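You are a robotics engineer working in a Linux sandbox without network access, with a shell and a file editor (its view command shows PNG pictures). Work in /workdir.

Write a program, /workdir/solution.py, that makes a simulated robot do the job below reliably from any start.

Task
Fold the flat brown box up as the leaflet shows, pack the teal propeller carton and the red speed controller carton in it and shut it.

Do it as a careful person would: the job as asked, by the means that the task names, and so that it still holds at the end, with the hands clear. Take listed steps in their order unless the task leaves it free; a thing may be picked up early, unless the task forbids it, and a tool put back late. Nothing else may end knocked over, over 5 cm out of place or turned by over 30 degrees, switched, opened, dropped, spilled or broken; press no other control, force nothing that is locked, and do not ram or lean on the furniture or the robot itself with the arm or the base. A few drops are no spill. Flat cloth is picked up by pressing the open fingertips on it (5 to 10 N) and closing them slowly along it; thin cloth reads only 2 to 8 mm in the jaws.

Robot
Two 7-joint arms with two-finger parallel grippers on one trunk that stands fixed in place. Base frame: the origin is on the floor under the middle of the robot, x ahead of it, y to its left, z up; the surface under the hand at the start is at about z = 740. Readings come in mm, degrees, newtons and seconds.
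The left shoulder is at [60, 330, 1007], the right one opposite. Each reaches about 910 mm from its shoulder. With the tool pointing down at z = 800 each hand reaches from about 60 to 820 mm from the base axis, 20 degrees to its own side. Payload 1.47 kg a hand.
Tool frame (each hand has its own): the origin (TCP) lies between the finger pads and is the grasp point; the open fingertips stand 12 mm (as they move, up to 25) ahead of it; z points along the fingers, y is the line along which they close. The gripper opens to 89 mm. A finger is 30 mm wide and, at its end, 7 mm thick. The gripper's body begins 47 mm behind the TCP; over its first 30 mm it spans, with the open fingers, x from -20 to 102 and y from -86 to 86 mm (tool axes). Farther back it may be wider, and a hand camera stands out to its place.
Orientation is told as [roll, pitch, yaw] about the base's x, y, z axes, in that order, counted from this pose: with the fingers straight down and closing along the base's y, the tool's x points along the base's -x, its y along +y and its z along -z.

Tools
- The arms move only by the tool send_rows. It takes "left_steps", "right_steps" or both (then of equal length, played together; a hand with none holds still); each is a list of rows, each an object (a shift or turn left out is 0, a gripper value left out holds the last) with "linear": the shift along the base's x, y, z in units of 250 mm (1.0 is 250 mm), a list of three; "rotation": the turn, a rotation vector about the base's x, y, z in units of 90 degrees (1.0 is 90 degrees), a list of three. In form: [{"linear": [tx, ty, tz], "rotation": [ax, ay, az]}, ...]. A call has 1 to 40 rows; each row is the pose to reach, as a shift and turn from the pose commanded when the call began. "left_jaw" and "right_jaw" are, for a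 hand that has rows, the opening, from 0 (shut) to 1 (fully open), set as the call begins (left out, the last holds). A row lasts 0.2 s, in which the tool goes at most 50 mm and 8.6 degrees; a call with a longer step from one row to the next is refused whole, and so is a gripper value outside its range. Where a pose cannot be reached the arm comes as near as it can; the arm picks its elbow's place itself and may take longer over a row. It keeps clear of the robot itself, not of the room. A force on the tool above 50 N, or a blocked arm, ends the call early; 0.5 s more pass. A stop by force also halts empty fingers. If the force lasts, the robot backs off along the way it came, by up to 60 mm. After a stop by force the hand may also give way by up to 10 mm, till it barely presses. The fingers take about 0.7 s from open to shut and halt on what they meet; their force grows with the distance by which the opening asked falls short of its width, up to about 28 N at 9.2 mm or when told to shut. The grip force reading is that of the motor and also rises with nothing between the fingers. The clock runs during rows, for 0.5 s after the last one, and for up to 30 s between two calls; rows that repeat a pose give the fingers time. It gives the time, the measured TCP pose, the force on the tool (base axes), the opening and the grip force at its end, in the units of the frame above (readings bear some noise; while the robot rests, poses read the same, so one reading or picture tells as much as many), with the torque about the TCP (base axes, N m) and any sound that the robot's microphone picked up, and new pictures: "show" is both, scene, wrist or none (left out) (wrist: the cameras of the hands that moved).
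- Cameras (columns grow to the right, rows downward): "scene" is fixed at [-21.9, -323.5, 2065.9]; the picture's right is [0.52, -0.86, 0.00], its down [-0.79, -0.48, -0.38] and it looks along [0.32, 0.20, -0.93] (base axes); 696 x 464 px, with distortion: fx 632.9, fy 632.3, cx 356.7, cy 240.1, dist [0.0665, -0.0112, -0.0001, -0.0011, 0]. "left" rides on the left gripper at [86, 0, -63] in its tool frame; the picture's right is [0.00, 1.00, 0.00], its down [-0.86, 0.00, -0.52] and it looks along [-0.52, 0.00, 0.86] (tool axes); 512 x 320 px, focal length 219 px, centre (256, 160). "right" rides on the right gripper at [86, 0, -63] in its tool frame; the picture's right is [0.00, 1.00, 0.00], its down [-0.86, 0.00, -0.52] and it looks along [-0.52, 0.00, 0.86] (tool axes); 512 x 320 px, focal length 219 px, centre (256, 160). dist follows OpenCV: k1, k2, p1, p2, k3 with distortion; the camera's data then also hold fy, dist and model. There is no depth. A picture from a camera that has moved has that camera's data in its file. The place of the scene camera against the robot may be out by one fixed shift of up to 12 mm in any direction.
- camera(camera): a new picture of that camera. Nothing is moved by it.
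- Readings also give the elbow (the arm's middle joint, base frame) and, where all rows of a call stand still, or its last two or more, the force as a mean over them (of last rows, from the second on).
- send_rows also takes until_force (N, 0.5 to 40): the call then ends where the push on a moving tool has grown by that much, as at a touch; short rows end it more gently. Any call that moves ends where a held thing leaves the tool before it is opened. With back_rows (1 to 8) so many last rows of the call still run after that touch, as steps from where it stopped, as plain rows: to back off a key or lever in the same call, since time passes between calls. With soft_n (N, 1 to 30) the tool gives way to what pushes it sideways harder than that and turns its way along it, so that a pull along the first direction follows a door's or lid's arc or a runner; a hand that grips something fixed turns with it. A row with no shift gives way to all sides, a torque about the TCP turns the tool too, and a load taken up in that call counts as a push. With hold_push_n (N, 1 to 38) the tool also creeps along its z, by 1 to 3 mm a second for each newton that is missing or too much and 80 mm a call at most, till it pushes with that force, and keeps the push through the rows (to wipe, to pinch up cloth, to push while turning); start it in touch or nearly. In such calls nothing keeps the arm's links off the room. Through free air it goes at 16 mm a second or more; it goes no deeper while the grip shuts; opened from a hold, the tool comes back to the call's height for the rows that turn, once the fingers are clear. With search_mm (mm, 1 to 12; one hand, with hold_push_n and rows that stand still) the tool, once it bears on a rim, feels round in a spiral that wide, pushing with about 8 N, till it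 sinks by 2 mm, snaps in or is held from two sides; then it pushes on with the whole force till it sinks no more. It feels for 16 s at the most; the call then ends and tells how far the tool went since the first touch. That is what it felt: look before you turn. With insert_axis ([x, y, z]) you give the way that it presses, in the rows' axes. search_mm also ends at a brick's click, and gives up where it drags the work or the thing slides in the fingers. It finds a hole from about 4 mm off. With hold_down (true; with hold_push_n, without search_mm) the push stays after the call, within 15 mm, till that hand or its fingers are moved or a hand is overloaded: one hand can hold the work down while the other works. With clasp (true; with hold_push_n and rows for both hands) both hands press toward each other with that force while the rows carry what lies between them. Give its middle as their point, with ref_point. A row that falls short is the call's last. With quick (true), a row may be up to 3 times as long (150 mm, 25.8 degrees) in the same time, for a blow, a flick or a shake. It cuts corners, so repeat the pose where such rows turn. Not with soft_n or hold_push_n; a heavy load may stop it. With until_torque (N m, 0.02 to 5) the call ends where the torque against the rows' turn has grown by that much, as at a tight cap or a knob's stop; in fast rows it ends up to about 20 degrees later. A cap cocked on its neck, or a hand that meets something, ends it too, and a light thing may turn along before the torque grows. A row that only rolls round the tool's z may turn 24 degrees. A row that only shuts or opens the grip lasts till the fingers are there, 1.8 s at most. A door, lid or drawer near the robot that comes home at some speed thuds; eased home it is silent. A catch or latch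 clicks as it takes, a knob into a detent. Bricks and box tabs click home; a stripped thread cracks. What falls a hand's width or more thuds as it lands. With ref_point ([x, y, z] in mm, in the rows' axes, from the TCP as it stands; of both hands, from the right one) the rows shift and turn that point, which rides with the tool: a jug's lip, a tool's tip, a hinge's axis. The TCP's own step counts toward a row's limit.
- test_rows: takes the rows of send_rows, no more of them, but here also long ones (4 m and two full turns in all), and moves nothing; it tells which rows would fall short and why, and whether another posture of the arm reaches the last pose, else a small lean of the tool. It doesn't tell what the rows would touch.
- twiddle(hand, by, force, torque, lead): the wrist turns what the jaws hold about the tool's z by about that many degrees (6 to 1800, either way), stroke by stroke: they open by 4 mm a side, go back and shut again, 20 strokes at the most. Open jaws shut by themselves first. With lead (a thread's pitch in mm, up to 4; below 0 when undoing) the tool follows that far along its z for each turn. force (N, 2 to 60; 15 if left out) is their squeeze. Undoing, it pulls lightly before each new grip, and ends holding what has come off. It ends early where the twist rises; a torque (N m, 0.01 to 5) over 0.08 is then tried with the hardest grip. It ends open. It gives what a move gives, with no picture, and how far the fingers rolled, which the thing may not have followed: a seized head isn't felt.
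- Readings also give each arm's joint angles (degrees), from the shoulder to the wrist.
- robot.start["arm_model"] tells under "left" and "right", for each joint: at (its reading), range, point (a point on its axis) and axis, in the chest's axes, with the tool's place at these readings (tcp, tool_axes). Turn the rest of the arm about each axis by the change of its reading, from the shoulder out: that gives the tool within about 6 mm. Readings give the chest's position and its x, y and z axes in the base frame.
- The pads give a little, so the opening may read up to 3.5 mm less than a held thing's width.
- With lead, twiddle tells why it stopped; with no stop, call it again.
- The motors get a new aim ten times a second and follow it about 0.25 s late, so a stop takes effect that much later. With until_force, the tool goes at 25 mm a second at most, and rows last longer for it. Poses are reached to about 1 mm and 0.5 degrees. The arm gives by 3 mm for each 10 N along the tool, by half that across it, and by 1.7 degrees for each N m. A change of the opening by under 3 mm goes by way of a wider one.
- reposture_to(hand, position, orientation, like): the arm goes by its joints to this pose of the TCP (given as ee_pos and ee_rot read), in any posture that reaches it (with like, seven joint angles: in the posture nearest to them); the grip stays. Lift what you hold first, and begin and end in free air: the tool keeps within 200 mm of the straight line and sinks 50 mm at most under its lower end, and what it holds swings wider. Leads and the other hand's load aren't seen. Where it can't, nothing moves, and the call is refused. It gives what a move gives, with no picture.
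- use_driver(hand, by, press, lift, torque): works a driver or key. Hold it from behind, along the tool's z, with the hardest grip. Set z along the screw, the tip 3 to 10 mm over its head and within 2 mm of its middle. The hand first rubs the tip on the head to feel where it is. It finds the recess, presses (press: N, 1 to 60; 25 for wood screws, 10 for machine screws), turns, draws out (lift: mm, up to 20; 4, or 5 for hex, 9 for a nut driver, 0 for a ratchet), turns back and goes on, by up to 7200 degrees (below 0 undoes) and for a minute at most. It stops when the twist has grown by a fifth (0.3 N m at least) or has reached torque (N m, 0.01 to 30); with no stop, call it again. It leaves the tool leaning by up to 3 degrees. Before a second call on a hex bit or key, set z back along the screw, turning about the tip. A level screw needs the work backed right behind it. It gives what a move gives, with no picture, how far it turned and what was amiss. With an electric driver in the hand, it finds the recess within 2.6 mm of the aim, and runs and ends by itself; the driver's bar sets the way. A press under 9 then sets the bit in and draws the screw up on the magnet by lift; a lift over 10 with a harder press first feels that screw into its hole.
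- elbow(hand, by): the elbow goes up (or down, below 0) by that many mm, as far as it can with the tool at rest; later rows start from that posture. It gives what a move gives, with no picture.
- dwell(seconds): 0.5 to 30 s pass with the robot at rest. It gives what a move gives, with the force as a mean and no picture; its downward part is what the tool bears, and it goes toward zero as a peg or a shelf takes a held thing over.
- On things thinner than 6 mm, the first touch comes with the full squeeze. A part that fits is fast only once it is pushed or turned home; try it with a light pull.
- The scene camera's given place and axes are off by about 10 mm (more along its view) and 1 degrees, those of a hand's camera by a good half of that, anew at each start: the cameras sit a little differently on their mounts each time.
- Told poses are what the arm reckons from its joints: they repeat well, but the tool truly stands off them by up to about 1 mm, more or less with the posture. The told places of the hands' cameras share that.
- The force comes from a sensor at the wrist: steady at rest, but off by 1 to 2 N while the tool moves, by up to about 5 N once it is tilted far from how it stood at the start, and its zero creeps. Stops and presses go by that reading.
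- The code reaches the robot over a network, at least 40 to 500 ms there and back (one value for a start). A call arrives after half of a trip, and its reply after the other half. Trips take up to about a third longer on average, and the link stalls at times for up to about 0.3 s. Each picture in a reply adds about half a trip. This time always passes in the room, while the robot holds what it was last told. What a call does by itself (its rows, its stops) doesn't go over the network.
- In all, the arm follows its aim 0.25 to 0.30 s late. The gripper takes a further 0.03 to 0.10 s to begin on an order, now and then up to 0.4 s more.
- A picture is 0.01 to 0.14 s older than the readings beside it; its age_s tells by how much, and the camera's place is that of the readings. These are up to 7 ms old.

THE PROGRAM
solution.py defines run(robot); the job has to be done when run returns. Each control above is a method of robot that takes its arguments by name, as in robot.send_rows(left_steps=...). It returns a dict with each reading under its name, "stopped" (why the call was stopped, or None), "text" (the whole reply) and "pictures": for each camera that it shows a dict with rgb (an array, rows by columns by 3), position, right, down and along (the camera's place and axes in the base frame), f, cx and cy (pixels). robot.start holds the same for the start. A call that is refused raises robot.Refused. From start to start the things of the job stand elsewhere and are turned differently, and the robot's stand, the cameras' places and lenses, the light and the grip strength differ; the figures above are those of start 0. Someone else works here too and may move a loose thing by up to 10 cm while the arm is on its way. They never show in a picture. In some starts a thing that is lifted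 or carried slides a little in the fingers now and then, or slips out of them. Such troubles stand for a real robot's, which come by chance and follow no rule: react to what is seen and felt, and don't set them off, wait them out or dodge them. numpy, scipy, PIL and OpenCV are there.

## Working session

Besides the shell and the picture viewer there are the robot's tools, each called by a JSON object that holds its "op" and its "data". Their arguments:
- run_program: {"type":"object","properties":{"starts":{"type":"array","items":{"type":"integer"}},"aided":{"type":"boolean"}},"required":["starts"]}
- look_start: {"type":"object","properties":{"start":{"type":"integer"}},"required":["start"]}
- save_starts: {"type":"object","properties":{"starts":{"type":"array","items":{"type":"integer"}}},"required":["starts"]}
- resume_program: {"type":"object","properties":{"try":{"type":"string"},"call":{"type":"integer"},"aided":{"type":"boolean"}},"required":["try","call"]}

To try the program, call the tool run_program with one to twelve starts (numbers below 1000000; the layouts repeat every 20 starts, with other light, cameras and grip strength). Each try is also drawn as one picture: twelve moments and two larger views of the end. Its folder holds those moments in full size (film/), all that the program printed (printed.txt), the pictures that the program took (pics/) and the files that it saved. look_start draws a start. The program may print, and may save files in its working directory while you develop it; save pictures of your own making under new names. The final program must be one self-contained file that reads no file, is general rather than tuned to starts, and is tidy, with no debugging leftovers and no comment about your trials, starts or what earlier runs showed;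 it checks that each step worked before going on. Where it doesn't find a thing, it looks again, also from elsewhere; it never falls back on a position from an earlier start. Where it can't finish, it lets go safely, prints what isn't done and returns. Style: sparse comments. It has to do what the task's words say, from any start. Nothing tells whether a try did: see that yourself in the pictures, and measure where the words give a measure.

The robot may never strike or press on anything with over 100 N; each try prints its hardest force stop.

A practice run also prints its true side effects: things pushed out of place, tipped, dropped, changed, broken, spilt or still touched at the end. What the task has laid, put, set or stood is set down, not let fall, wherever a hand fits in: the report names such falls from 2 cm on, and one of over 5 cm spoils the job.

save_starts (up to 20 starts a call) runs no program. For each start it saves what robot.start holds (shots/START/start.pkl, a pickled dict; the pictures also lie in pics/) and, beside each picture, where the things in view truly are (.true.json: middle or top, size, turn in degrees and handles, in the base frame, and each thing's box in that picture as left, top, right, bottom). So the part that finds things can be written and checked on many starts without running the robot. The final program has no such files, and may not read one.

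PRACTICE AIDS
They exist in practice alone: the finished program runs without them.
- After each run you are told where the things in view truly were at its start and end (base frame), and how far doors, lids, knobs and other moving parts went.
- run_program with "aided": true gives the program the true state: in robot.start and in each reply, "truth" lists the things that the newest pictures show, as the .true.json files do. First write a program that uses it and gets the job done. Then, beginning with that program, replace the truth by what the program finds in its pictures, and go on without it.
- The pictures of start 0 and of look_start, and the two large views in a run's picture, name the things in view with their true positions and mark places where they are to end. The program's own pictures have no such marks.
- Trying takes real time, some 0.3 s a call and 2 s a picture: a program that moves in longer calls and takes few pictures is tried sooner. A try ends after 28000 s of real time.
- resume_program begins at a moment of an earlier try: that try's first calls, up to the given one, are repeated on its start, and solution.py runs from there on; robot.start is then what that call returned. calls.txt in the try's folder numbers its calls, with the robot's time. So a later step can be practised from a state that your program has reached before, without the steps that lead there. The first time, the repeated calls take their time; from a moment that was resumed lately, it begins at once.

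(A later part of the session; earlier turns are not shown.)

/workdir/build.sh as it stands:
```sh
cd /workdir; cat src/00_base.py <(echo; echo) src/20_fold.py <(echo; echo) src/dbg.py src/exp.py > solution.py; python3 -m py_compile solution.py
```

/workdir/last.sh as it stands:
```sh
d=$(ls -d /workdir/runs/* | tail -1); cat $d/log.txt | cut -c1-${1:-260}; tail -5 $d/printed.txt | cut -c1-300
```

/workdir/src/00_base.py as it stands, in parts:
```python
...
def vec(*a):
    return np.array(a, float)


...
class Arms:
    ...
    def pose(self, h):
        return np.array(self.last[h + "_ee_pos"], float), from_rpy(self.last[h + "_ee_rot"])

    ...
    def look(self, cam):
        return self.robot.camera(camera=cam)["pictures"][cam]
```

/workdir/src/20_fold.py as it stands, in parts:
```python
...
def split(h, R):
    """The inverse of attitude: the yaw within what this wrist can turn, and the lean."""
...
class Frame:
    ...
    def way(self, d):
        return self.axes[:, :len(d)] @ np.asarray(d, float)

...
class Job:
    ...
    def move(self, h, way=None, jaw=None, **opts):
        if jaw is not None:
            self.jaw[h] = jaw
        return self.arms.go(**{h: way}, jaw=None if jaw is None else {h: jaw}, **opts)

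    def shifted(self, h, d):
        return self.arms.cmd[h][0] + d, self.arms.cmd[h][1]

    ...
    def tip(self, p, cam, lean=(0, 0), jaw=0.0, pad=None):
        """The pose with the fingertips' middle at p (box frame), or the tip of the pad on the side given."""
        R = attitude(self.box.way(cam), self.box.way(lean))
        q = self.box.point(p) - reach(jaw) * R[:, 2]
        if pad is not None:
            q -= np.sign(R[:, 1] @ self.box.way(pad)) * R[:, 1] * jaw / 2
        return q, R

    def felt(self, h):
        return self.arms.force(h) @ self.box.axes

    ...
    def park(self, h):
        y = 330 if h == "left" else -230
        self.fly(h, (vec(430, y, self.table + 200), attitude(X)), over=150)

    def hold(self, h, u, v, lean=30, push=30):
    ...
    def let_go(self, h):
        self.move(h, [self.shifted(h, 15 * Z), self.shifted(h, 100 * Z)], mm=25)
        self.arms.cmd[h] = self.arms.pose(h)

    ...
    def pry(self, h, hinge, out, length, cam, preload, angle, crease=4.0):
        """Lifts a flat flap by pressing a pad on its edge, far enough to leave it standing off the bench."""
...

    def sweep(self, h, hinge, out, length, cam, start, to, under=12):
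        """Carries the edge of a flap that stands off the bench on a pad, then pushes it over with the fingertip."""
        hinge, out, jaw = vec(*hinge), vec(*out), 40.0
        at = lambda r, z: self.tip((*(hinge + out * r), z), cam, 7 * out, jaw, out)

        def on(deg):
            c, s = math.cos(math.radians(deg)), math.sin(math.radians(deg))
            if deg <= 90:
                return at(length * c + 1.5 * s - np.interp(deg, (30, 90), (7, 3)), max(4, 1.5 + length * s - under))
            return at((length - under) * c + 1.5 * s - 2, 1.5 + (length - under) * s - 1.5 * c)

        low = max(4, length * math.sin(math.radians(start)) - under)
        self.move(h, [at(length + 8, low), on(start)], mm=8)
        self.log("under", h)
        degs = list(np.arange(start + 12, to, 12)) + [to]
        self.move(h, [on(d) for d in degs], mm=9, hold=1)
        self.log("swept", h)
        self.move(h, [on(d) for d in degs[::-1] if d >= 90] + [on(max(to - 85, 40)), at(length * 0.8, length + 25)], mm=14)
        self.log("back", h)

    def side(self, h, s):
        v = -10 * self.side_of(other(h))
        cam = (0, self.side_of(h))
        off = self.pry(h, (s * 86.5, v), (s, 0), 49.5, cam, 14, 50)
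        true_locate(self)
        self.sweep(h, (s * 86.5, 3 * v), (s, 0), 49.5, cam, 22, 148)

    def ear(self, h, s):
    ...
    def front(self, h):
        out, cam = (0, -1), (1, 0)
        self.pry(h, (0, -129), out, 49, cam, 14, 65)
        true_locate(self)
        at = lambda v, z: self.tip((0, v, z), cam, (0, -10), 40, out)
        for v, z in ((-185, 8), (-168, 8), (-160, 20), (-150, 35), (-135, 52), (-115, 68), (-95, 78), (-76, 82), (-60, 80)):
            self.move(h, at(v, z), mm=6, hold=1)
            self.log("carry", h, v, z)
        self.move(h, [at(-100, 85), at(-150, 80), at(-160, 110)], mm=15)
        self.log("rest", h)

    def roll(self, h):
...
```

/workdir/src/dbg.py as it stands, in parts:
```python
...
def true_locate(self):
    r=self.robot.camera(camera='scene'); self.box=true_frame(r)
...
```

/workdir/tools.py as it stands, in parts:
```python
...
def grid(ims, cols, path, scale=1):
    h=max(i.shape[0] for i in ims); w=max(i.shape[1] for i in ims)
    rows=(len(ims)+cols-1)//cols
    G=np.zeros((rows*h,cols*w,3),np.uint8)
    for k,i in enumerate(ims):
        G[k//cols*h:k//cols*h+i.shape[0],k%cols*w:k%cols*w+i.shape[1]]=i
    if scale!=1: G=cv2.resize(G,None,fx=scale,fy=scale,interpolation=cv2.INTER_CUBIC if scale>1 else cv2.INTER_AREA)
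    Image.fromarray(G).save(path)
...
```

```bash
cd /workdir; bash last.sh | sed -E 's/ebL=.*ebR=[0-9]+//'
```

```text
222s roll l -58 78  [-0.4 -57.8 77.9] F [-0.8 -1.5 0.8] sL=72 sR=74 efL=97 efR=98  fw=92 top=10 in=33 [1.0 0.1] 0 
224s roll l -46 70  [0.3 -46.2 71.3] F [0.4 -2.5 1.7] sL=72 sR=73 efL=113 efR=115  fw=96 top=15 in=42 [1.0 0.1] 0 
226s roll l -38 58  [0.3 -40.7 63.3] F [-3.8 -9.5 12.5] sL=72 sR=72 efL=119 efR=125  fw=98 top=19 in=49 [1.0 0.1] 0 
227s roll l -36 46  [0.4 -39.7 60.8] F [-14.3 -15.2 35.3] sL=73 sR=72 efL=122 efR=126  fw=98 top=23 in=49 [1.0 0.1] 0 
228s roll l -38 34 stopped [1.1 -38.9 61.6] F [-2.3 -1.3 6.7] sL=72 sR=72 efL=124 efR=125  fw=98 top=23 in=50 [0.9 1.1] 0 
230s roll l -44 24 stopped [1.8 -36.8 60.9] F [-2.3 -1.8 7.6] sL=72 sR=72 efL=126 efR=129  fw=99 top=23 in=50 [1.9 1.2] -1 
232s roll l -52 18 stopped [2.8 -36.6 60.6] F [-3.3 -2.2 7.2] sL=72 sR=72 efL=127 efR=129  fw=99 top=23 in=51 [1.9 1.2] -1 
234s roll l -62 14 stopped [4.1 -36.9 60.2] F [-2.5 -1.8 7.2] sL=72 sR=72 efL=128 efR=131  fw=99 top=23 in=51 [3.0 0.3] -1 
236s roll l -72 12 stopped [9.6 -41.2 59.9] F [-2.8 -3.0 6.9] sL=72 sR=73 efL=130 efR=130  fw=99 top=23 in=52 [7.5 -4.2] -1 
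238s up l stopped [10.7 -38.5 60.2] F [-2.5 -1.4 6.6] sL=72 sR=73 efL=130 efR=135  fw=100 top=24 in=50 [8.4 -3.1] -1 
```

```bash
cd /workdir; python3 - <<'E'
s=open('src/20_fold.py').read()
a=s.index("    def sweep("); b=s.index("    def side(")
s=s[:a]+'''    def sweep(self, h, hinge, out, length, cam, start, to, under=12, limit=24):
        """Carries the edge of a flap that stands off the bench on a pad, then pushes it over with the fingertip."""
        hinge, out, jaw = vec(*hinge), vec(*out), 40.0
        at = lambda r, z: self.tip((*(hinge + out * r), z), cam, 7 * out, jaw, out)
        arm = length - 9

        def on(deg):
            c, s = math.cos(math.radians(deg)), math.sin(math.radians(deg))
            if deg <= 90:
                return at(length * c + 1.5 * s - np.interp(deg, (30, 90), (7, 3)), max(4, 1.5 + length * s - under))
            return at(arm * c + 1.5 * s - 2, 1.5 + arm * s - 1.5 * c)

        low = max(4, length * math.sin(math.radians(start)) - under)
        self.move(h, [at(length + 8, low), on(start)], mm=8)
        self.log("under", h)
        degs = list(np.arange(start + 12, to, 12)) + [to]
        self.move(h, [on(d) for d in degs], mm=9, hold=1)
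        self.log("swept", h)
        for _ in range(5):
            high = (self.arms.pose(h)[0] - on(to)[0])[2]
            if high < 0.7 or np.linalg.norm(self.felt(h)) > limit:
                break
            self.move(h, self.shifted(h, self.box.way((*(-out * high * 0.4), -min(high * 1.3, 5)))), mm=3, hold=1)
            self.log("more", h, high)
        self.move(h, [on(d) for d in degs[::-1] if d >= 90] + [on(70), at(length * 0.8, length + 25)], mm=14)
        self.log("back", h)

'''+s[b:]
s=s.replace("cam, 22, 148)","cam, 22, 160)")
open('src/20_fold.py','w').write(s)
E
cat > src/exp.py <<'E'
@quiet
def run(robot):
    j=Job(robot); j.table=740.; true_locate(j)
    j.side('left',-1)
    j.side('left',1)
    true_locate(j)
    j.ear('left',-1)
    j.ear('left',1)
    j.let_go('right'); j.park('right'); j.hold('left',0,-16); true_locate(j)
    j.ear('right',-1)
    j.ear('right',1)
    j.let_go('left'); j.park('left'); true_locate(j); j.hold('right',0,40); true_locate(j)
    j.front('left')
    robot.camera(camera='scene')
E
bash build.sh; awk '$2>25 && $2<40' runs/018_start8/calls.txt
```

```text
11 27.3 s send_rows
12 29.3 s send_rows
13 30.7 s send_rows
14 32.5 s send_rows
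15 32.7 s camera
16 36.9 s send_rows
17 38.6 s send_rows
```

{"op": "resume_program", "data": {"try": "018_start8", "call": 15, "aided": true}}

```text
start 8: the program ran to its end; ended at 223 s after 101 calls; force stops 0; side effects: spares box is still touched; picture: runs/025_start8/film.png
truly, at the start (base frame, mm): flat brown box middle [485.0, 188.0, 741.0], turned -176.0 degrees; teal propeller carton middle [389.0, -320.0, 750.0], turned -37.0 degrees; flat brown box inside top [485.0, 186.0, 743.0], turned -176.0 degrees; red speed controller carton middle [493.0, -232.0, 750.0], turned 114.0 degrees; flat brown box right side middle [374.0, 181.0, 741.0], turned to 0.0 degrees (shut 90.0, open 0.0); flat brown box lid flap middle [504.0, -100.0, 741.0], turned to 0.0 degrees (shut 90.0, open 0.0); flat brown box back wall middle [492.0, 87.0, 741.0], turned to -0.0 degrees (shut 90.0, open 0.0); flat brown box right back ear middle [381.0, 80.0, 741.0], turned to 0.0 degrees (shut 90.0, open 0.0); flat brown box front wall middle [479.0, 289.0, 741.0], turned to -0.0 degrees (shut 90.0, open 0.0); flat brown box right front ear middle [368.0, 283.0, 741.0], turned to -0.0 degrees (shut 90.0, open 0.0); flat brown box right lid wing middle [398.0, -19.0, 741.0], turned to 0.0 degrees (shut 90.0, open 0.0); flat brown box wall top middle [477.0, 317.0, 741.0], turned to -0.0 degrees (shut 90.0, open 0.0); flat brown box left side middle [596.0, 195.0, 741.0], turned to 0.0 degrees (shut 90.0, open 0.0); flat brown box lid middle [498.0, -9.0, 741.0], turned to 0.0 degrees (shut 90.0, open 0.0); flat brown box left back ear middle [602.0, 95.0, 741.0], turned to 0.0 degrees (shut 90.0, open 0.0); flat brown box inner wall middle [475.0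, 344.0, 741.0], turned to 0.0 degrees (shut 90.0, open 0.0)
truly, at the end (base frame, mm): flat brown box middle [448.0, 192.0, 741.0], turned -175.0 degrees; flat brown box inside top [448.0, 190.0, 743.0], turned -175.0 degrees; red speed controller carton middle [493.0, -232.0, 750.0], turned 114.0 degrees; flat brown box back wall middle [457.0, 91.0, 741.0], turned to 0.3 degrees (shut 90.0, open 0.0); flat brown box left back ear middle [515.0, 126.0, 768.0], turned to 93.8 degrees (shut 90.0, open 0.0); flat brown box right back ear middle [392.0, 115.0, 769.0], turned to 94.3 degrees (shut 90.0, open 0.0); flat brown box inner wall middle [436.0, 318.0, 801.0], turned to 28.6 degrees (shut 90.0, open 0.0); flat brown box left side middle [536.0, 200.0, 766.0], turned to 86.0 degrees (shut 90.0, open 0.0); flat brown box right side middle [359.0, 184.0, 766.0], turned to 83.1 degrees (shut 90.0, open 0.0); flat brown box wall top middle [437.0, 308.0, 776.0], turned to 1.4 degrees (shut 90.0, open 0.0); flat brown box front wall middle [439.0, 287.0, 758.0], turned to 40.7 degrees (shut 90.0, open 0.0); flat brown box left front ear middle [500.0, 268.0, 768.0], turned to 93.8 degrees (shut 90.0, open 0.0); flat brown box right front ear middle [381.0, 257.0, 769.0], turned to 94.1 degrees (shut 90.0, open 0.0); flat brown box lid middle [466.0, -5.0, 742.0], turned to -0.3 degrees (shut 90.0, open 0.0); flat brown box left lid wing middle [566.0, 1.0, 742.0], turned to 0.0 degrees (shut 90.0, open 0.0); flat brown box right lid wing middle [366.0, -17.0, 742.0], turned to 0.0 degrees (shut 90.0, open 0.0)
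truly, parts that move: flat brown box right side turns from 90 (shut) to 0 (open) degrees: 0 at the start, 0 to 159.5 on the way, 83.1 at the end; flat brown box lid flap turns from 90 (shut) to 0 (open) degrees: 0 at the start, 0 to 0 on the way, 0 at the end; flat brown box back wall turns from 90 (shut) to 0 (open) degrees: -0 at the start, -0 to 0.3 on the way, 0.3 at the end; flat brown box right back ear turns from 90 (shut) to 0 (open) degrees: 0 at the start, -73.2 to 172.1 on the way, 94.3 at the end; flat brown box front wall turns from 90 (shut) to 0 (open) degrees: -0 at the start, -0.1 to 85.5 on the way, 40.7 at the end; flat brown box right front ear turns from 90 (shut) to 0 (open) degrees: -0 at the start, -73.3 to 172.1 on the way, 94.1 at the end; flat brown box right lid wing turns from 90 (shut) to 0 (open) degrees: 0 at the start, 0 to 0 on the way, 0 at the end; flat brown box wall top turns from 90 (shut) to 0 (open) degrees: -0 at the start, -0 to 14.8 on the way, 1.4 at the end
```

```bash
cd /workdir; bash last.sh | grep -v -E "preload|bench|touch|press|pried|ear[123]|left l|under"; tail -1 $(ls -d runs/* | tail -1)/calls.txt
```

```text
58s swept l  [-30.0 -30.7 23.3] F [-9.7 -3.7 14.9] sR=150 efR=-40 ebR=-40 [1.0 0.1] -1 
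60s more l 3.9  [-27.7 -30.9 18.0] F [-7.3 -3.4 12.0] sR=160 efR=-73 ebR=-73 [1.0 0.1] -1 
64s back l  [-105.0 -30.5 76.9] F [-0.1 -0.4 0.1] sR=85 efR=-35 ebR=-35 [1.1 -0.9] -1 
88s swept l  [33.1 -30.6 28.5] F [5.0 -3.3 13.3] sL=144 sR=85 efL=-18 efR=-35 ebL=-18 ebR=-35 [0.0 0.0] 0 
90s more l 9.3  [30.9 -30.5 24.3] F [5.4 -3.4 14.4] sL=150 sR=85 efL=-38 efR=-35 ebL=-38 ebR=-35 [0.0 0.0] 0 
91s more l 5.1  [27.5 -30.6 17.9] F [4.8 -3.6 13.7] sL=160 sR=85 efL=-75 efR=-35 ebL=-75 ebR=-35 [0.0 0.0] 0 
95s back l  [104.4 -30.1 75.7] F [-0.1 -0.2 0.1] sL=86 sR=85 efL=-36 efR=-35 ebL=-36 ebR=-35 [0.0 0.0] 0 
109s ear4 l 9.8  [-83.4 -41.5 15.7] F [4.5 -0.1 0.1] sL=86 sR=89 efL=-36 efR=172 ebL=-36 ebR=-35 [0.0 0.0] 0 
112s ear5 l  [-83.8 -42.0 80.6] F [-0.1 -0.4 0.3] sL=86 sR=83 efL=-36 efR=95 ebL=-36 ebR=-35 [0.0 0.0] 0 
123s ear4 l 9.8  [84.0 -41.3 15.9] F [-1.6 0.2 0.6] sL=90 sR=83 efL=172 efR=94 ebL=-36 ebR=-35 [0.0 0.0] 0 
127s ear5 l  [81.9 -41.5 79.3] F [-0.4 -0.4 0.1] sL=86 sR=83 efL=94 efR=94 ebL=-35 ebR=-35 [0.1 -1.0] 0 
142s hold l  [-0.3 -16.7 3.2] F [-11.4 0.2 35.2] sL=86 sR=83 efL=94 efR=94 ebL=-35 ebR=-35 [-4.2 2.6] 0 
155s ear4 r 9.4  [-82.8 42.6 15.6] F [3.3 -1.9 0.1] sL=86 sR=89 efL=94 efR=94 ebL=-35 ebR=172 [1.0 0.1] 0 
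158s ear5 r  [-83.5 41.8 80.5] F [0.0 -0.1 -0.3] sL=86 sR=83 efL=94 efR=94 ebL=-35 ebR=95 [1.0 0.1] 0 
170s ear4 r 9.8  [85.4 42.0 17.3] F [-1.7 2.2 1.5] sL=90 sR=83 efL=94 efR=94 ebL=172 ebR=94 [2.0 0.2] 0 
173s ear5 r  [84.0 41.6 80.3] F [-0.1 -0.2 0.0] sL=86 sR=83 efL=94 efR=94 ebL=94 ebR=94 [2.0 0.2] 0 
188s hold r  [2.2 39.1 3.1] F [-7.3 9.4 28.5] sL=86 sR=83 efL=94 efR=94 ebL=94 ebR=94 [2.2 -1.8] 0 
206s carry l -185 8  [0.9 -165.0 11.0] F [-0.2 0.1 0.6] sL=86 sR=83 efL=94 efR=94 ebL=94 ebR=94 top=1 in=28 [0.0 0.0] 0 
208s carry l -168 8  [1.0 -149.4 11.7] F [-1.5 -3.9 1.7] sL=86 sR=83 efL=94 efR=94 ebL=94 ebR=94 top=1 in=32 [0.0 0.0] 0 
209s carry l -160 20  [1.0 -140.9 23.9] F [-0.6 -3.3 1.0] sL=86 sR=83 efL=94 efR=94 ebL=94 ebR=94 fw=2 top=5 in=43 [0.0 0.0] 0 
211s carry l -150 35  [1.1 -130.3 38.3] F [0.3 -2.3 0.8] sL=86 sR=83 efL=94 efR=94 ebL=94 ebR=94 fw=9 top=8 in=48 [0.0 0.0] 0 
213s carry l -135 52  [0.4 -114.9 55.1] F [-1.3 -2.1 -0.7] sL=86 sR=83 efL=94 efR=94 ebL=94 ebR=94 fw=22 top=9 in=48 [0.0 0.0] 0 
214s carry l -115 68  [0.8 -94.9 71.8] F [-1.4 -2.6 0.4] sL=86 sR=83 efL=94 efR=94 ebL=94 ebR=94 fw=42 top=9 in=47 [1.0 0.1] 0 
216s carry l -95 78  [0.4 -74.8 81.3] F [-1.4 -2.0 0.5] sL=86 sR=83 efL=94 efR=94 ebL=94 ebR=94 fw=59 top=8 in=44 [1.0 0.1] 0 
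218s carry l -76 82  [0.9 -56.2 85.2] F [-0.4 -1.5 0.6] sL=86 sR=83 efL=94 efR=94 ebL=94 ebR=94 fw=74 top=7 in=42 [1.0 0.1] 0 
220s carry l -60 80  [0.9 -39.5 83.4] F [-0.4 -1.3 1.7] sL=86 sR=83 efL=94 efR=94 ebL=94 ebR=94 fw=86 top=6 in=42 [1.0 0.1] 0 
222s rest l  [0.6 -140.6 113.1] F [-0.6 -0.6 0.3] sL=86 sR=83 efL=94 efR=94 ebL=94 ebR=94 fw=41 top=1 in=29 [1.1 -0.9] 0 
116 222.5 s camera
```

```bash
cd /workdir; python3 - <<'E'
s=open('src/20_fold.py').read()
s=s.replace('''            self.move(h, at(v, z), mm=6, hold=1)
            self.log("roll", h, v, z)
''','''            self.move(h, at(v, z), mm=6, hold=1)
            self.log("roll", h, v, z)
            if self.felt(h)[2] > 25:
                break
''')
open('src/20_fold.py','w').write(s)
E
cat > src/exp.py <<'E'
@quiet
def run(robot):
    j=Job(robot); j.table=740.; true_locate(j)
    j.roll('left')
    robot.camera(camera='scene')
E
bash build.sh
```

```text
(no output)
```

{"op": "resume_program", "data": {"try": "025_start8", "call": 116, "aided": true}}

```text
start 8: the program ran to its end; ended at 247 s after 15 calls; force stops 0; side effects: spares box is still touched; picture: runs/026_start8/film.png
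truly, at the start (base frame, mm): flat brown box middle [485.0, 188.0, 741.0], turned -176.0 degrees; teal propeller carton middle [389.0, -320.0, 750.0], turned -37.0 degrees; flat brown box inside top [485.0, 186.0, 743.0], turned -176.0 degrees; red speed controller carton middle [493.0, -232.0, 750.0], turned 114.0 degrees; flat brown box right side middle [374.0, 181.0, 741.0], turned to 0.0 degrees (shut 90.0, open 0.0); flat brown box lid flap middle [504.0, -100.0, 741.0], turned to 0.0 degrees (shut 90.0, open 0.0); flat brown box back wall middle [492.0, 87.0, 741.0], turned to -0.0 degrees (shut 90.0, open 0.0); flat brown box right back ear middle [381.0, 80.0, 741.0], turned to 0.0 degrees (shut 90.0, open 0.0); flat brown box front wall middle [479.0, 289.0, 741.0], turned to -0.0 degrees (shut 90.0, open 0.0); flat brown box right front ear middle [368.0, 283.0, 741.0], turned to -0.0 degrees (shut 90.0, open 0.0); flat brown box right lid wing middle [398.0, -19.0, 741.0], turned to 0.0 degrees (shut 90.0, open 0.0); flat brown box wall top middle [477.0, 317.0, 741.0], turned to -0.0 degrees (shut 90.0, open 0.0); flat brown box left side middle [596.0, 195.0, 741.0], turned to 0.0 degrees (shut 90.0, open 0.0); flat brown box lid middle [498.0, -9.0, 741.0], turned to 0.0 degrees (shut 90.0, open 0.0); flat brown box left back ear middle [602.0, 95.0, 741.0], turned to 0.0 degrees (shut 90.0, open 0.0); flat brown box inner wall middle [475.0, 344.0, 741.0], turned to 0.0 degrees (shut 90.0, open 0.0)
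truly, at the end (base frame, mm): flat brown box middle [449.0, 200.0, 741.0], turned -175.0 degrees; flat brown box inside top [449.0, 198.0, 743.0], turned -175.0 degrees; red speed controller carton middle [493.0, -232.0, 750.0], turned 114.0 degrees; flat brown box back wall middle [458.0, 99.0, 742.0], turned to 0.4 degrees (shut 90.0, open 0.0); flat brown box left back ear middle [515.0, 134.0, 767.0], turned to 93.7 degrees (shut 90.0, open 0.0); flat brown box right back ear middle [395.0, 123.0, 768.0], turned to 94.2 degrees (shut 90.0, open 0.0); flat brown box inner wall middle [441.0, 287.0, 799.0], turned to 70.3 degrees (shut 90.0, open 0.0); flat brown box left side middle [536.0, 208.0, 766.0], turned to 86.9 degrees (shut 90.0, open 0.0); flat brown box right side middle [361.0, 192.0, 766.0], turned to 85.7 degrees (shut 90.0, open 0.0); flat brown box wall top middle [439.0, 307.0, 784.0], turned to 26.8 degrees (shut 90.0, open 0.0); flat brown box right front ear middle [383.0, 268.0, 768.0], turned to 87.8 degrees (shut 90.0, open 0.0); flat brown box front wall middle [440.0, 291.0, 761.0], turned to 51.9 degrees (shut 90.0, open 0.0); flat brown box left front ear middle [500.0, 279.0, 768.0], turned to 88.0 degrees (shut 90.0, open 0.0); flat brown box lid middle [467.0, 3.0, 742.0], turned to -0.4 degrees (shut 90.0, open 0.0); flat brown box left lid wing middle [568.0, 10.0, 742.0], turned to 0.0 degrees (shut 90.0, open 0.0); flat brown box right lid wing middle [367.0, -9.0, 742.0], turned to 0.0 degrees (shut 90.0, open 0.0)
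truly, parts that move: flat brown box right side turns from 90 (shut) to 0 (open) degrees: 0 at the start, 0 to 159.5 on the way, 85.7 at the end; flat brown box lid flap turns from 90 (shut) to 0 (open) degrees: 0 at the start, 0 to 0 on the way, 0 at the end; flat brown box back wall turns from 90 (shut) to 0 (open) degrees: -0 at the start, -0 to 0.4 on the way, 0.4 at the end; flat brown box right back ear turns from 90 (shut) to 0 (open) degrees: 0 at the start, -73.2 to 172.1 on the way, 94.2 at the end; flat brown box front wall turns from 90 (shut) to 0 (open) degrees: -0 at the start, -0.1 to 91 on the way, 51.9 at the end; flat brown box right front ear turns from 90 (shut) to 0 (open) degrees: -0 at the start, -73.3 to 172.1 on the way, 87.8 at the end; flat brown box right lid wing turns from 90 (shut) to 0 (open) degrees: 0 at the start, 0 to 0 on the way, 0 at the end; flat brown box wall top turns from 90 (shut) to 0 (open) degrees: -0 at the start, -0 to 56.8 on the way, 26.8 at the end
```

```bash
cd /workdir; bash last.sh | sed -E 's/ebL=.*ebR=[0-9]+//'; tail -1 $(ls -d runs/* | tail -1)/calls.txt
```

```text
231s roll l -58 78  [-1.2 -59.2 77.1] F [-0.4 -2.3 1.0] sL=86 sR=83 efL=94 efR=94  fw=91 top=7 in=41 [0.0 0.0] 0 
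232s roll l -46 70  [-0.5 -47.3 70.0] F [0.1 -3.3 2.6] sL=86 sR=83 efL=98 efR=94  fw=91 top=12 in=56 [0.0 0.0] 0 
234s roll l -38 58  [-0.0 -37.7 58.9] F [0.7 -2.2 3.3] sL=86 sR=83 efL=102 efR=96  fw=91 top=15 in=73 [0.0 0.0] 0 
236s roll l -36 46  [0.1 -35.3 47.3] F [0.6 -0.6 3.7] sL=86 sR=83 efL=100 efR=95  fw=91 top=13 in=93 [0.0 0.0] 0 
237s roll l -38 34  [-0.3 -36.9 35.4] F [0.5 0.1 3.2] sL=86 sR=84 efL=94 efR=91  fw=90 top=12 in=112 [0.0 0.0] 0 
238s roll l -44 24  [0.5 -40.2 28.8] F [-3.2 3.5 10.3] sL=86 sR=84 efL=91 efR=90  fw=90 top=17 in=119 [0.0 0.0] 0 
240s roll l -52 18  [1.4 -45.0 23.9] F [-3.5 10.2 12.6] sL=86 sR=86 efL=90 efR=89  fw=90 top=29 in=120 [1.2 -1.9] 0 
241s roll l -62 14  [1.7 -55.3 18.7] F [-0.0 9.7 7.7] sL=87 sR=87 efL=90 efR=90  fw=90 top=44 in=124 [1.3 -3.9] 0 
242s roll l -72 12  [1.9 -62.7 16.0] F [-0.3 14.3 6.5] sL=88 sR=88 efL=90 efR=90  fw=91 top=56 in=122 [1.6 -6.9] 0 
247s up l  [-0.3 -40.7 119.2] F [-0.1 -0.4 0.4] sL=87 sR=86 efL=88 efR=88  fw=52 top=27 in=70 [1.7 -7.9] 0 
131 247.0 s camera
```

```bash
cd /workdir; tail -8 runs/026_start8/calls.txt | tr '\n' ';'
cat > src/exp.py <<'E'
@quiet
def run(robot):
    j=Job(robot); j.table=740.; true_locate(j); h='left'
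    j.log('now',h)
    for d in ((0,0,-5),(0,0,-5),(0,-3,-4),(0,-3,-4),(0,-3,-3)):
        j.move(h,j.shifted(h,j.box.way(d)),mm=3,hold=1); j.log('go',h,d)
        if np.linalg.norm(j.felt(h))>38: break
    j.arms.look('left'); j.arms.look('right')
    j.move(h,[j.shifted(h,j.box.way((0,30,15))),j.shifted(h,j.box.way((0,40,100)))],mm=8); j.log('up',h)
E
bash build.sh
```

```text
124 237.0 s send_rows;125 238.4 s send_rows;126 239.7 s send_rows;127 241.0 s send_rows;128 242.4 s send_rows;129 242.6 s camera;130 246.8 s send_rows;131 247.0 s camera;
```

{"op": "resume_program", "data": {"try": "026_start8", "call": 128, "aided": true}}

```text
start 8: the program ran to its end; ended at 253 s after 8 calls; force stops 0; side effects: spares box is still touched; picture: runs/027_start8/film.png
truly, at the start (base frame, mm): flat brown box middle [485.0, 188.0, 741.0], turned -176.0 degrees; teal propeller carton middle [389.0, -320.0, 750.0], turned -37.0 degrees; flat brown box inside top [485.0, 186.0, 743.0], turned -176.0 degrees; red speed controller carton middle [493.0, -232.0, 750.0], turned 114.0 degrees; flat brown box right side middle [374.0, 181.0, 741.0], turned to 0.0 degrees (shut 90.0, open 0.0); flat brown box lid flap middle [504.0, -100.0, 741.0], turned to 0.0 degrees (shut 90.0, open 0.0); flat brown box back wall middle [492.0, 87.0, 741.0], turned to -0.0 degrees (shut 90.0, open 0.0); flat brown box right back ear middle [381.0, 80.0, 741.0], turned to 0.0 degrees (shut 90.0, open 0.0); flat brown box front wall middle [479.0, 289.0, 741.0], turned to -0.0 degrees (shut 90.0, open 0.0); flat brown box right front ear middle [368.0, 283.0, 741.0], turned to -0.0 degrees (shut 90.0, open 0.0); flat brown box right lid wing middle [398.0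, -19.0, 741.0], turned to 0.0 degrees (shut 90.0, open 0.0); flat brown box wall top middle [477.0, 317.0, 741.0], turned to -0.0 degrees (shut 90.0, open 0.0); flat brown box left side middle [596.0, 195.0, 741.0], turned to 0.0 degrees (shut 90.0, open 0.0); flat brown box lid middle [498.0, -9.0, 741.0], turned to 0.0 degrees (shut 90.0, open 0.0); flat brown box left back ear middle [602.0, 95.0, 741.0], turned to 0.0 degrees (shut 90.0, open 0.0); flat brown box inner wall middle [475.0, 344.0, 741.0], turned to 0.0 degrees (shut 90.0, open 0.0)
truly, at the end (base frame, mm): flat brown box middle [449.0, 201.0, 741.0], turned -175.0 degrees; flat brown box inside top [449.0, 199.0, 743.0], turned -175.0 degrees; red speed controller carton middle [493.0, -232.0, 750.0], turned 114.0 degrees; flat brown box back wall middle [458.0, 100.0, 742.0], turned to 0.4 degrees (shut 90.0, open 0.0); flat brown box right back ear middle [396.0, 125.0, 766.0], turned to 94.2 degrees (shut 90.0, open 0.0); flat brown box left back ear middle [515.0, 135.0, 766.0], turned to 93.7 degrees (shut 90.0, open 0.0); flat brown box wall top middle [442.0, 274.0, 791.0], turned to 81.7 degrees (shut 90.0, open 0.0); flat brown box inner wall middle [443.0, 270.0, 767.0], turned to 97.4 degrees (shut 90.0, open 0.0); flat brown box right side middle [362.0, 193.0, 766.0], turned to 88.8 degrees (shut 90.0, open 0.0); flat brown box left side middle [536.0, 209.0, 766.0], turned to 88.8 degrees (shut 90.0, open 0.0); flat brown box front wall middle [442.0, 277.0, 766.0], turned to 89.5 degrees (shut 90.0, open 0.0); flat brown box left front ear middle [500.0, 279.0, 767.0], turned to 89.6 degrees (shut 90.0, open 0.0); flat brown box lid middle [467.0, 4.0, 742.0], turned to -0.4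 degrees (shut 90.0, open 0.0); flat brown box left lid wing middle [568.0, 11.0, 742.0], turned to 0.0 degrees (shut 90.0, open 0.0); flat brown box right lid wing middle [367.0, -8.0, 742.0], turned to -0.0 degrees (shut 90.0, open 0.0); flat brown box lid flap middle [475.0, -87.0, 742.0], turned to 0.0 degrees (shut 90.0, open 0.0)
truly, parts that move: flat brown box right side turns from 90 (shut) to 0 (open) degrees: 0 at the start, 0 to 88.8 on the way, 88.8 at the end; flat brown box lid flap turns from 90 (shut) to 0 (open) degrees: 0 at the start, 0 to 0 on the way, 0 at the end; flat brown box back wall turns from 90 (shut) to 0 (open) degrees: -0 at the start, -0 to 0.4 on the way, 0.4 at the end; flat brown box right back ear turns from 90 (shut) to 0 (open) degrees: 0 at the start, 0 to 94.3 on the way, 94.2 at the end; flat brown box front wall turns from 90 (shut) to 0 (open) degrees: -0 at the start, -0 to 91 on the way, 89.5 at the end; flat brown box right front ear turns from 90 (shut) to 0 (open) degrees: -0 at the start, -0 to 96 on the way, 89.6 at the end; flat brown box right lid wing turns from 90 (shut) to 0 (open) degrees: 0 at the start, 0 to 0 on the way, -0 at the end; flat brown box wall top turns from 90 (shut) to 0 (open) degrees: -0 at the start, -0 to 81.7 on the way, 81.7 at the end
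```

```bash
cd /workdir; bash last.sh | sed -E 's/ebL=.*ebR=[0-9]+//'; cat > view.sh <<'E'
d=$(ls -d /workdir/runs/* | tail -1); cd /workdir; python3 -c "
from tools import *
import glob
ps=[p for p in sorted(glob.glob('$d/pics/*.png')) if any(k in p for k in '$1'.split(','))][-${2:-4}:]
print(ps)
grid([np.array(Image.open(p).convert('RGB')) for p in ps],${3:-2},'tmp/a.png',${4:-1})
"
E
bash view.sh left,right 2 2 1.2
```

```text
242s now l  [0.1 -54.5 15.8] F [-0.3 14.3 6.5] sL=88 sR=88 efL=90 efR=90  fw=91 top=56 in=122 [-0.1 1.0] 0 
244s go l (0, 0, -5)  [0.4 -55.5 12.7] F [-1.8 14.2 11.6] sL=88 sR=88 efL=90 efR=90  fw=90 top=59 in=120 [0.0 0.0] 0 
245s go l (0, 0, -5)  [0.6 -55.6 12.0] F [-6.1 13.4 21.1] sL=88 sR=88 efL=90 efR=90  fw=90 top=65 in=114 [0.0 0.0] 0 
247s go l (0, -3, -4)  [0.8 -55.9 10.6] F [-9.6 17.6 27.2] sL=89 sR=89 efL=90 efR=90  fw=90 top=77 in=103 [0.0 0.0] 0 
248s go l (0, -3, -4)  [1.0 -56.2 10.3] F [-10.8 22.5 32.8] sL=89 sR=89 efL=90 efR=90  fw=90 top=81 in=100 [0.1 -1.0] 0  heard: click, click
253s up l  [-3.0 -31.2 93.3] F [-0.2 -0.4 0.3] sL=89 sR=89 efL=90  fw=90 top=82 in=97 [0.1 -1.0] 0 
['/workdir/runs/027_start8/pics/169_left.png', '/workdir/runs/027_start8/pics/170_right.png']
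```

View /workdir/tmp/a.png

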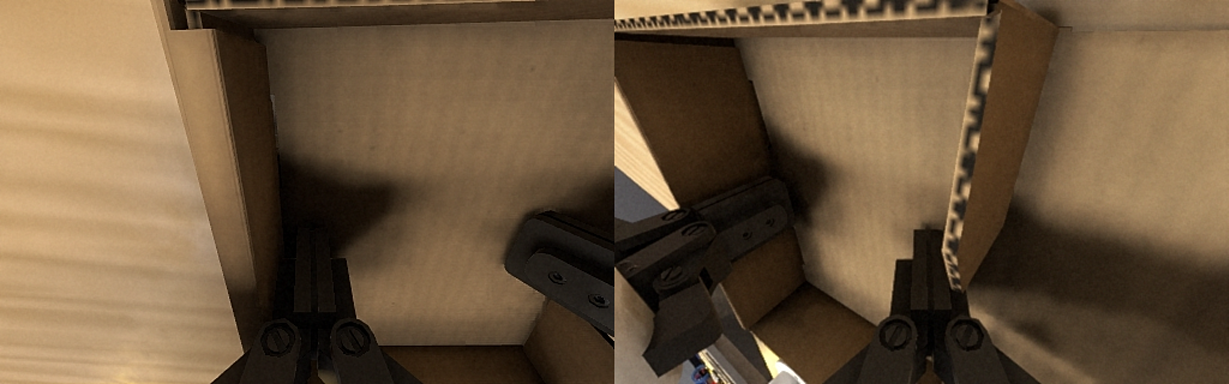

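```bash
cd /workdir; tail -1 runs/027_start8/calls.txt
cat > src/exp.py <<'E'
@quiet
def run(robot):
    j=Job(robot); j.table=740.; true_locate(j)
    j.let_go('right'); j.park('right'); true_locate(j); j.hold('left',0,170); true_locate(j)
    for s in (-1,1):
        j.pry('right',(s*82,205),(s,0),41,(0,1),14,52); true_locate(j)
        j.sweep('right',(s*82,215),(s,0),41,(0,1),22,172,limit=18)
    j.let_go('left'); j.hold('left',0,150); true_locate(j)
    j.pry('right',(0,268.5),(0,1),40,(1,0),14,52); true_locate(j)
    j.sweep('right',(0,268.5),(0,1),40,(1,0),22,115)
    robot.camera(camera='scene')
E
bash build.sh
```

```text
136 252.8 s send_rows
```

{"op": "resume_program", "data": {"try": "027_start8", "call": 136, "aided": true}}

```text
start 8: the program ran to its end; ended at 359 s after 59 calls; force stops 0; side effects: spares box lid is still touched; picture: runs/028_start8/film.png
truly, at the start (base frame, mm): flat brown box middle [485.0, 188.0, 741.0], turned -176.0 degrees; teal propeller carton middle [389.0, -320.0, 750.0], turned -37.0 degrees; flat brown box inside top [485.0, 186.0, 743.0], turned -176.0 degrees; red speed controller carton middle [493.0, -232.0, 750.0], turned 114.0 degrees; flat brown box right side middle [374.0, 181.0, 741.0], turned to 0.0 degrees (shut 90.0, open 0.0); flat brown box lid flap middle [504.0, -100.0, 741.0], turned to 0.0 degrees (shut 90.0, open 0.0); flat brown box back wall middle [492.0, 87.0, 741.0], turned to -0.0 degrees (shut 90.0, open 0.0); flat brown box right back ear middle [381.0, 80.0, 741.0], turned to 0.0 degrees (shut 90.0, open 0.0); flat brown box front wall middle [479.0, 289.0, 741.0], turned to -0.0 degrees (shut 90.0, open 0.0); flat brown box right front ear middle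 [368.0, 283.0, 741.0], turned to -0.0 degrees (shut 90.0, open 0.0); flat brown box right lid wing middle [398.0, -19.0, 741.0], turned to 0.0 degrees (shut 90.0, open 0.0); flat brown box wall top middle [477.0, 317.0, 741.0], turned to -0.0 degrees (shut 90.0, open 0.0); flat brown box left side middle [596.0, 195.0, 741.0], turned to 0.0 degrees (shut 90.0, open 0.0); flat brown box lid middle [498.0, -9.0, 741.0], turned to 0.0 degrees (shut 90.0, open 0.0); flat brown box left back ear middle [602.0, 95.0, 741.0], turned to 0.0 degrees (shut 90.0, open 0.0); flat brown box inner wall middle [475.0, 344.0, 741.0], turned to 0.0 degrees (shut 90.0, open 0.0)
truly, at the end (base frame, mm): flat brown box middle [450.0, 195.0, 742.0], turned -175.0 degrees; teal propeller carton middle [389.0, -320.0, 750.0], turned -37.0 degrees; flat brown box inside top [450.0, 193.0, 743.0], turned -175.0 degrees; red speed controller carton middle [493.0, -232.0, 750.0], turned 114.0 degrees; flat brown box back wall middle [458.0, 94.0, 741.0], turned to -0.2 degrees (shut 90.0, open 0.0); flat brown box lid middle [466.0, -1.0, 741.0], turned to 0.2 degrees (shut 90.0, open 0.0); flat brown box lid flap middle [473.0, -83.0, 759.0], turned to 58.3 degrees (shut 90.0, open 0.0); flat brown box left back ear middle [515.0, 129.0, 767.0], turned to 93.6 degrees (shut 90.0, open 0.0); flat brown box right back ear middle [396.0, 119.0, 767.0], turned to 94.1 degrees (shut 90.0, open 0.0); flat brown box left lid wing middle [547.0, 2.0, 760.0], turned to 93.2 degrees (shut 90.0, open 0.0); flat brown box right lid wing middle [385.0, -11.0, 760.0], turned to 90.3 degrees (shut 90.0, open 0.0); flat brown box left side middle [536.0, 203.0, 766.0], turned to 88.8 degrees (shut 90.0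, open 0.0); flat brown box right side middle [363.0, 188.0, 766.0], turned to 88.8 degrees (shut 90.0, open 0.0); flat brown box inner wall middle [444.0, 265.0, 767.0], turned to 97.6 degrees (shut 90.0, open 0.0); flat brown box wall top middle [443.0, 268.0, 791.0], turned to 81.5 degrees (shut 90.0, open 0.0); flat brown box front wall middle [443.0, 272.0, 766.0], turned to 89.5 degrees (shut 90.0, open 0.0)
truly, parts that move: flat brown box right side turns from 90 (shut) to 0 (open) degrees: 0 at the start, 0 to 88.8 on the way, 88.8 at the end; flat brown box lid flap turns from 90 (shut) to 0 (open) degrees: 0 at the start, 0 to 114.6 on the way, 58.3 at the end; flat brown box back wall turns from 90 (shut) to 0 (open) degrees: -0 at the start, -0.2 to 0.4 on the way, -0.2 at the end; flat brown box right back ear turns from 90 (shut) to 0 (open) degrees: 0 at the start, 0 to 94.2 on the way, 94.1 at the end; flat brown box front wall turns from 90 (shut) to 0 (open) degrees: -0 at the start, -0 to 90.7 on the way, 89.5 at the end; flat brown box right front ear turns from 90 (shut) to 0 (open) degrees: -0 at the start, -0 to -0 on the way, -0 at the end; flat brown box right lid wing turns from 90 (shut) to 0 (open) degrees: 0 at the start, 0 to 90.4 on the way, 90.3 at the end; flat brown box wall top turns from 90 (shut) to 0 (open) degrees: -0 at the start, -0 to 81.7 on the way, 81.5 at the end
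```

```bash
cd /workdir; bash last.sh 400 | sed -E 's/sL=.*in=[0-9]+//' | grep -v -E "bench|touch|press"; tail -1 $(ls -d runs/* | tail -1)/calls.txt
```

```text
268s hold l  [0.7 169.2 3.1] F [-9.2 -5.3 31.6]  [0.0 0.0] 0 
276s preload r -7.0 6.9  [-99.9 205.1 3.0] F [-7.3 1.2 3.7]  [1.0 0.1] 0 
278s preload r -11.9 10.9  [-97.0 205.4 3.1] F [-11.3 2.7 5.6]  [3.0 0.3] 0 
279s preload r -14.1 12.7  [-96.0 205.8 2.9] F [-13.1 3.0 7.0]  [4.0 0.3] 0 
281s pried r 15  [-92.9 206.2 11.0] F [-9.4 2.0 -1.9]  wR=12 [5.0 0.4] 1 
283s pried r 30  [-89.5 206.4 20.1] F [-10.7 1.7 -0.1]  wR=25 [6.0 0.5] 1 
284s pried r 45  [-83.9 206.4 28.4] F [-11.7 3.2 3.4]  wR=39 [6.0 0.5] 1 
286s pried r 52  [-80.1 206.2 32.3] F [-12.1 4.1 6.1]  wR=47 [6.0 0.5] 1 
288s left r  [-110.1 205.0 18.3] F [-0.1 -0.3 -0.2]  wR=20 [6.0 0.5] 1 
290s under r  [-100.0 215.7 5.9] F [-11.6 1.9 3.7]  [0.0 0.0] 0 
294s swept r  [-27.9 215.0 10.4] F [-2.3 -0.0 2.8]  [0.0 0.0] 0 
298s back r  [-94.8 214.2 67.4] F [-0.1 -0.2 -0.1]  [0.0 0.0] 0 
304s preload r -7.0 6.4  [100.2 204.4 3.5] F [6.7 -2.4 -0.6]  wL=2 [0.0 0.0] 0 
305s preload r -12.3 11.4  [98.7 205.8 5.2] F [11.7 -2.4 -0.7]  wL=4 [-0.1 1.0] -1 
306s preload r -14.2 12.9  [97.7 206.3 5.3] F [13.2 -1.4 -0.5]  wL=4 [-0.1 1.0] -1 
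309s pried r 15  [95.0 206.8 16.1] F [11.2 -0.7 -1.1]  wL=20 [-0.1 1.0] -1 
310s pried r 30  [90.5 206.5 25.4] F [9.2 0.5 1.1]  wL=34 [-0.1 1.0] -1 
312s pried r 45  [83.2 206.9 33.7] F [7.4 1.2 2.9]  wL=50 [-0.1 1.0] -1 
313s pried r 52  [80.5 206.5 36.1] F [6.9 1.5 2.5]  wL=55 [-0.1 1.0] -1 
315s left r  [111.4 204.6 19.0] F [-0.2 -0.4 0.0]  wL=25 [-0.1 1.0] -1 
317s under r  [96.6 214.5 8.6] F [3.4 -0.8 0.4]  wL=28 wR=90 [0.0 0.0] 0 
321s swept r  [30.3 215.1 12.1] F [-0.1 1.2 3.5]  wL=167 wR=90 [0.0 0.0] 0 
322s more r 2.2  [29.6 215.2 9.5] F [0.8 0.9 3.0]  wL=172 wR=90 [0.0 0.0] 0 
326s back r  [95.1 214.4 68.3] F [-0.1 -0.1 -0.3]  wL=93 wR=90 [0.0 0.0] 0 
334s hold l  [1.2 150.4 2.9] F [-9.5 -5.1 31.0]  wL=93 wR=90 [-1.9 -1.2] 0 
342s preload r -7.0 11.9  [0.7 288.5 3.0] F [-1.7 11.9 3.7]  wL=93 wR=90 [0.0 0.0] 0 
343s preload r -8.5 13.6  [0.7 288.1 2.9] F [-3.2 13.6 4.7]  wL=93 wR=90 [0.0 0.0] 0 
345s pried r 15  [1.2 286.9 10.9] F [-1.5 13.0 -0.4]  wL=93 wR=90 flap=12 [0.0 0.0] 0 
347s pried r 30  [1.3 283.1 21.4] F [-0.8 12.7 2.4]  wL=93 wR=90 flap=27 [0.0 0.0] 0 
348s pried r 45  [1.3 276.1 30.9] F [-1.7 11.9 6.5]  wL=93 wR=90 flap=44 [0.0 0.0] 0 
350s pried r 52  [1.6 271.9 34.7] F [-2.7 11.6 8.9]  wL=93 wR=90 flap=52 [0.0 0.0] 0 
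352s left r  [0.3 296.1 18.4] F [-0.1 -0.2 -0.1]  wL=93 wR=90 flap=23 [0.0 0.0] 0 
354s under r  [-0.0 283.9 6.8] F [-2.1 8.9 2.8]  wL=93 wR=90 flap=23 [1.0 0.1] 0 
356s swept r  [0.1 236.4 31.3] F [-0.2 3.8 -1.0]  wL=93 wR=90 flap=115 [1.0 0.1] 0 
359s back r  [-0.5 281.0 67.1] F [-0.4 -0.4 -0.3]  wL=93 wR=90 flap=58 [1.0 0.1] 0 
195 358.9 s camera
```

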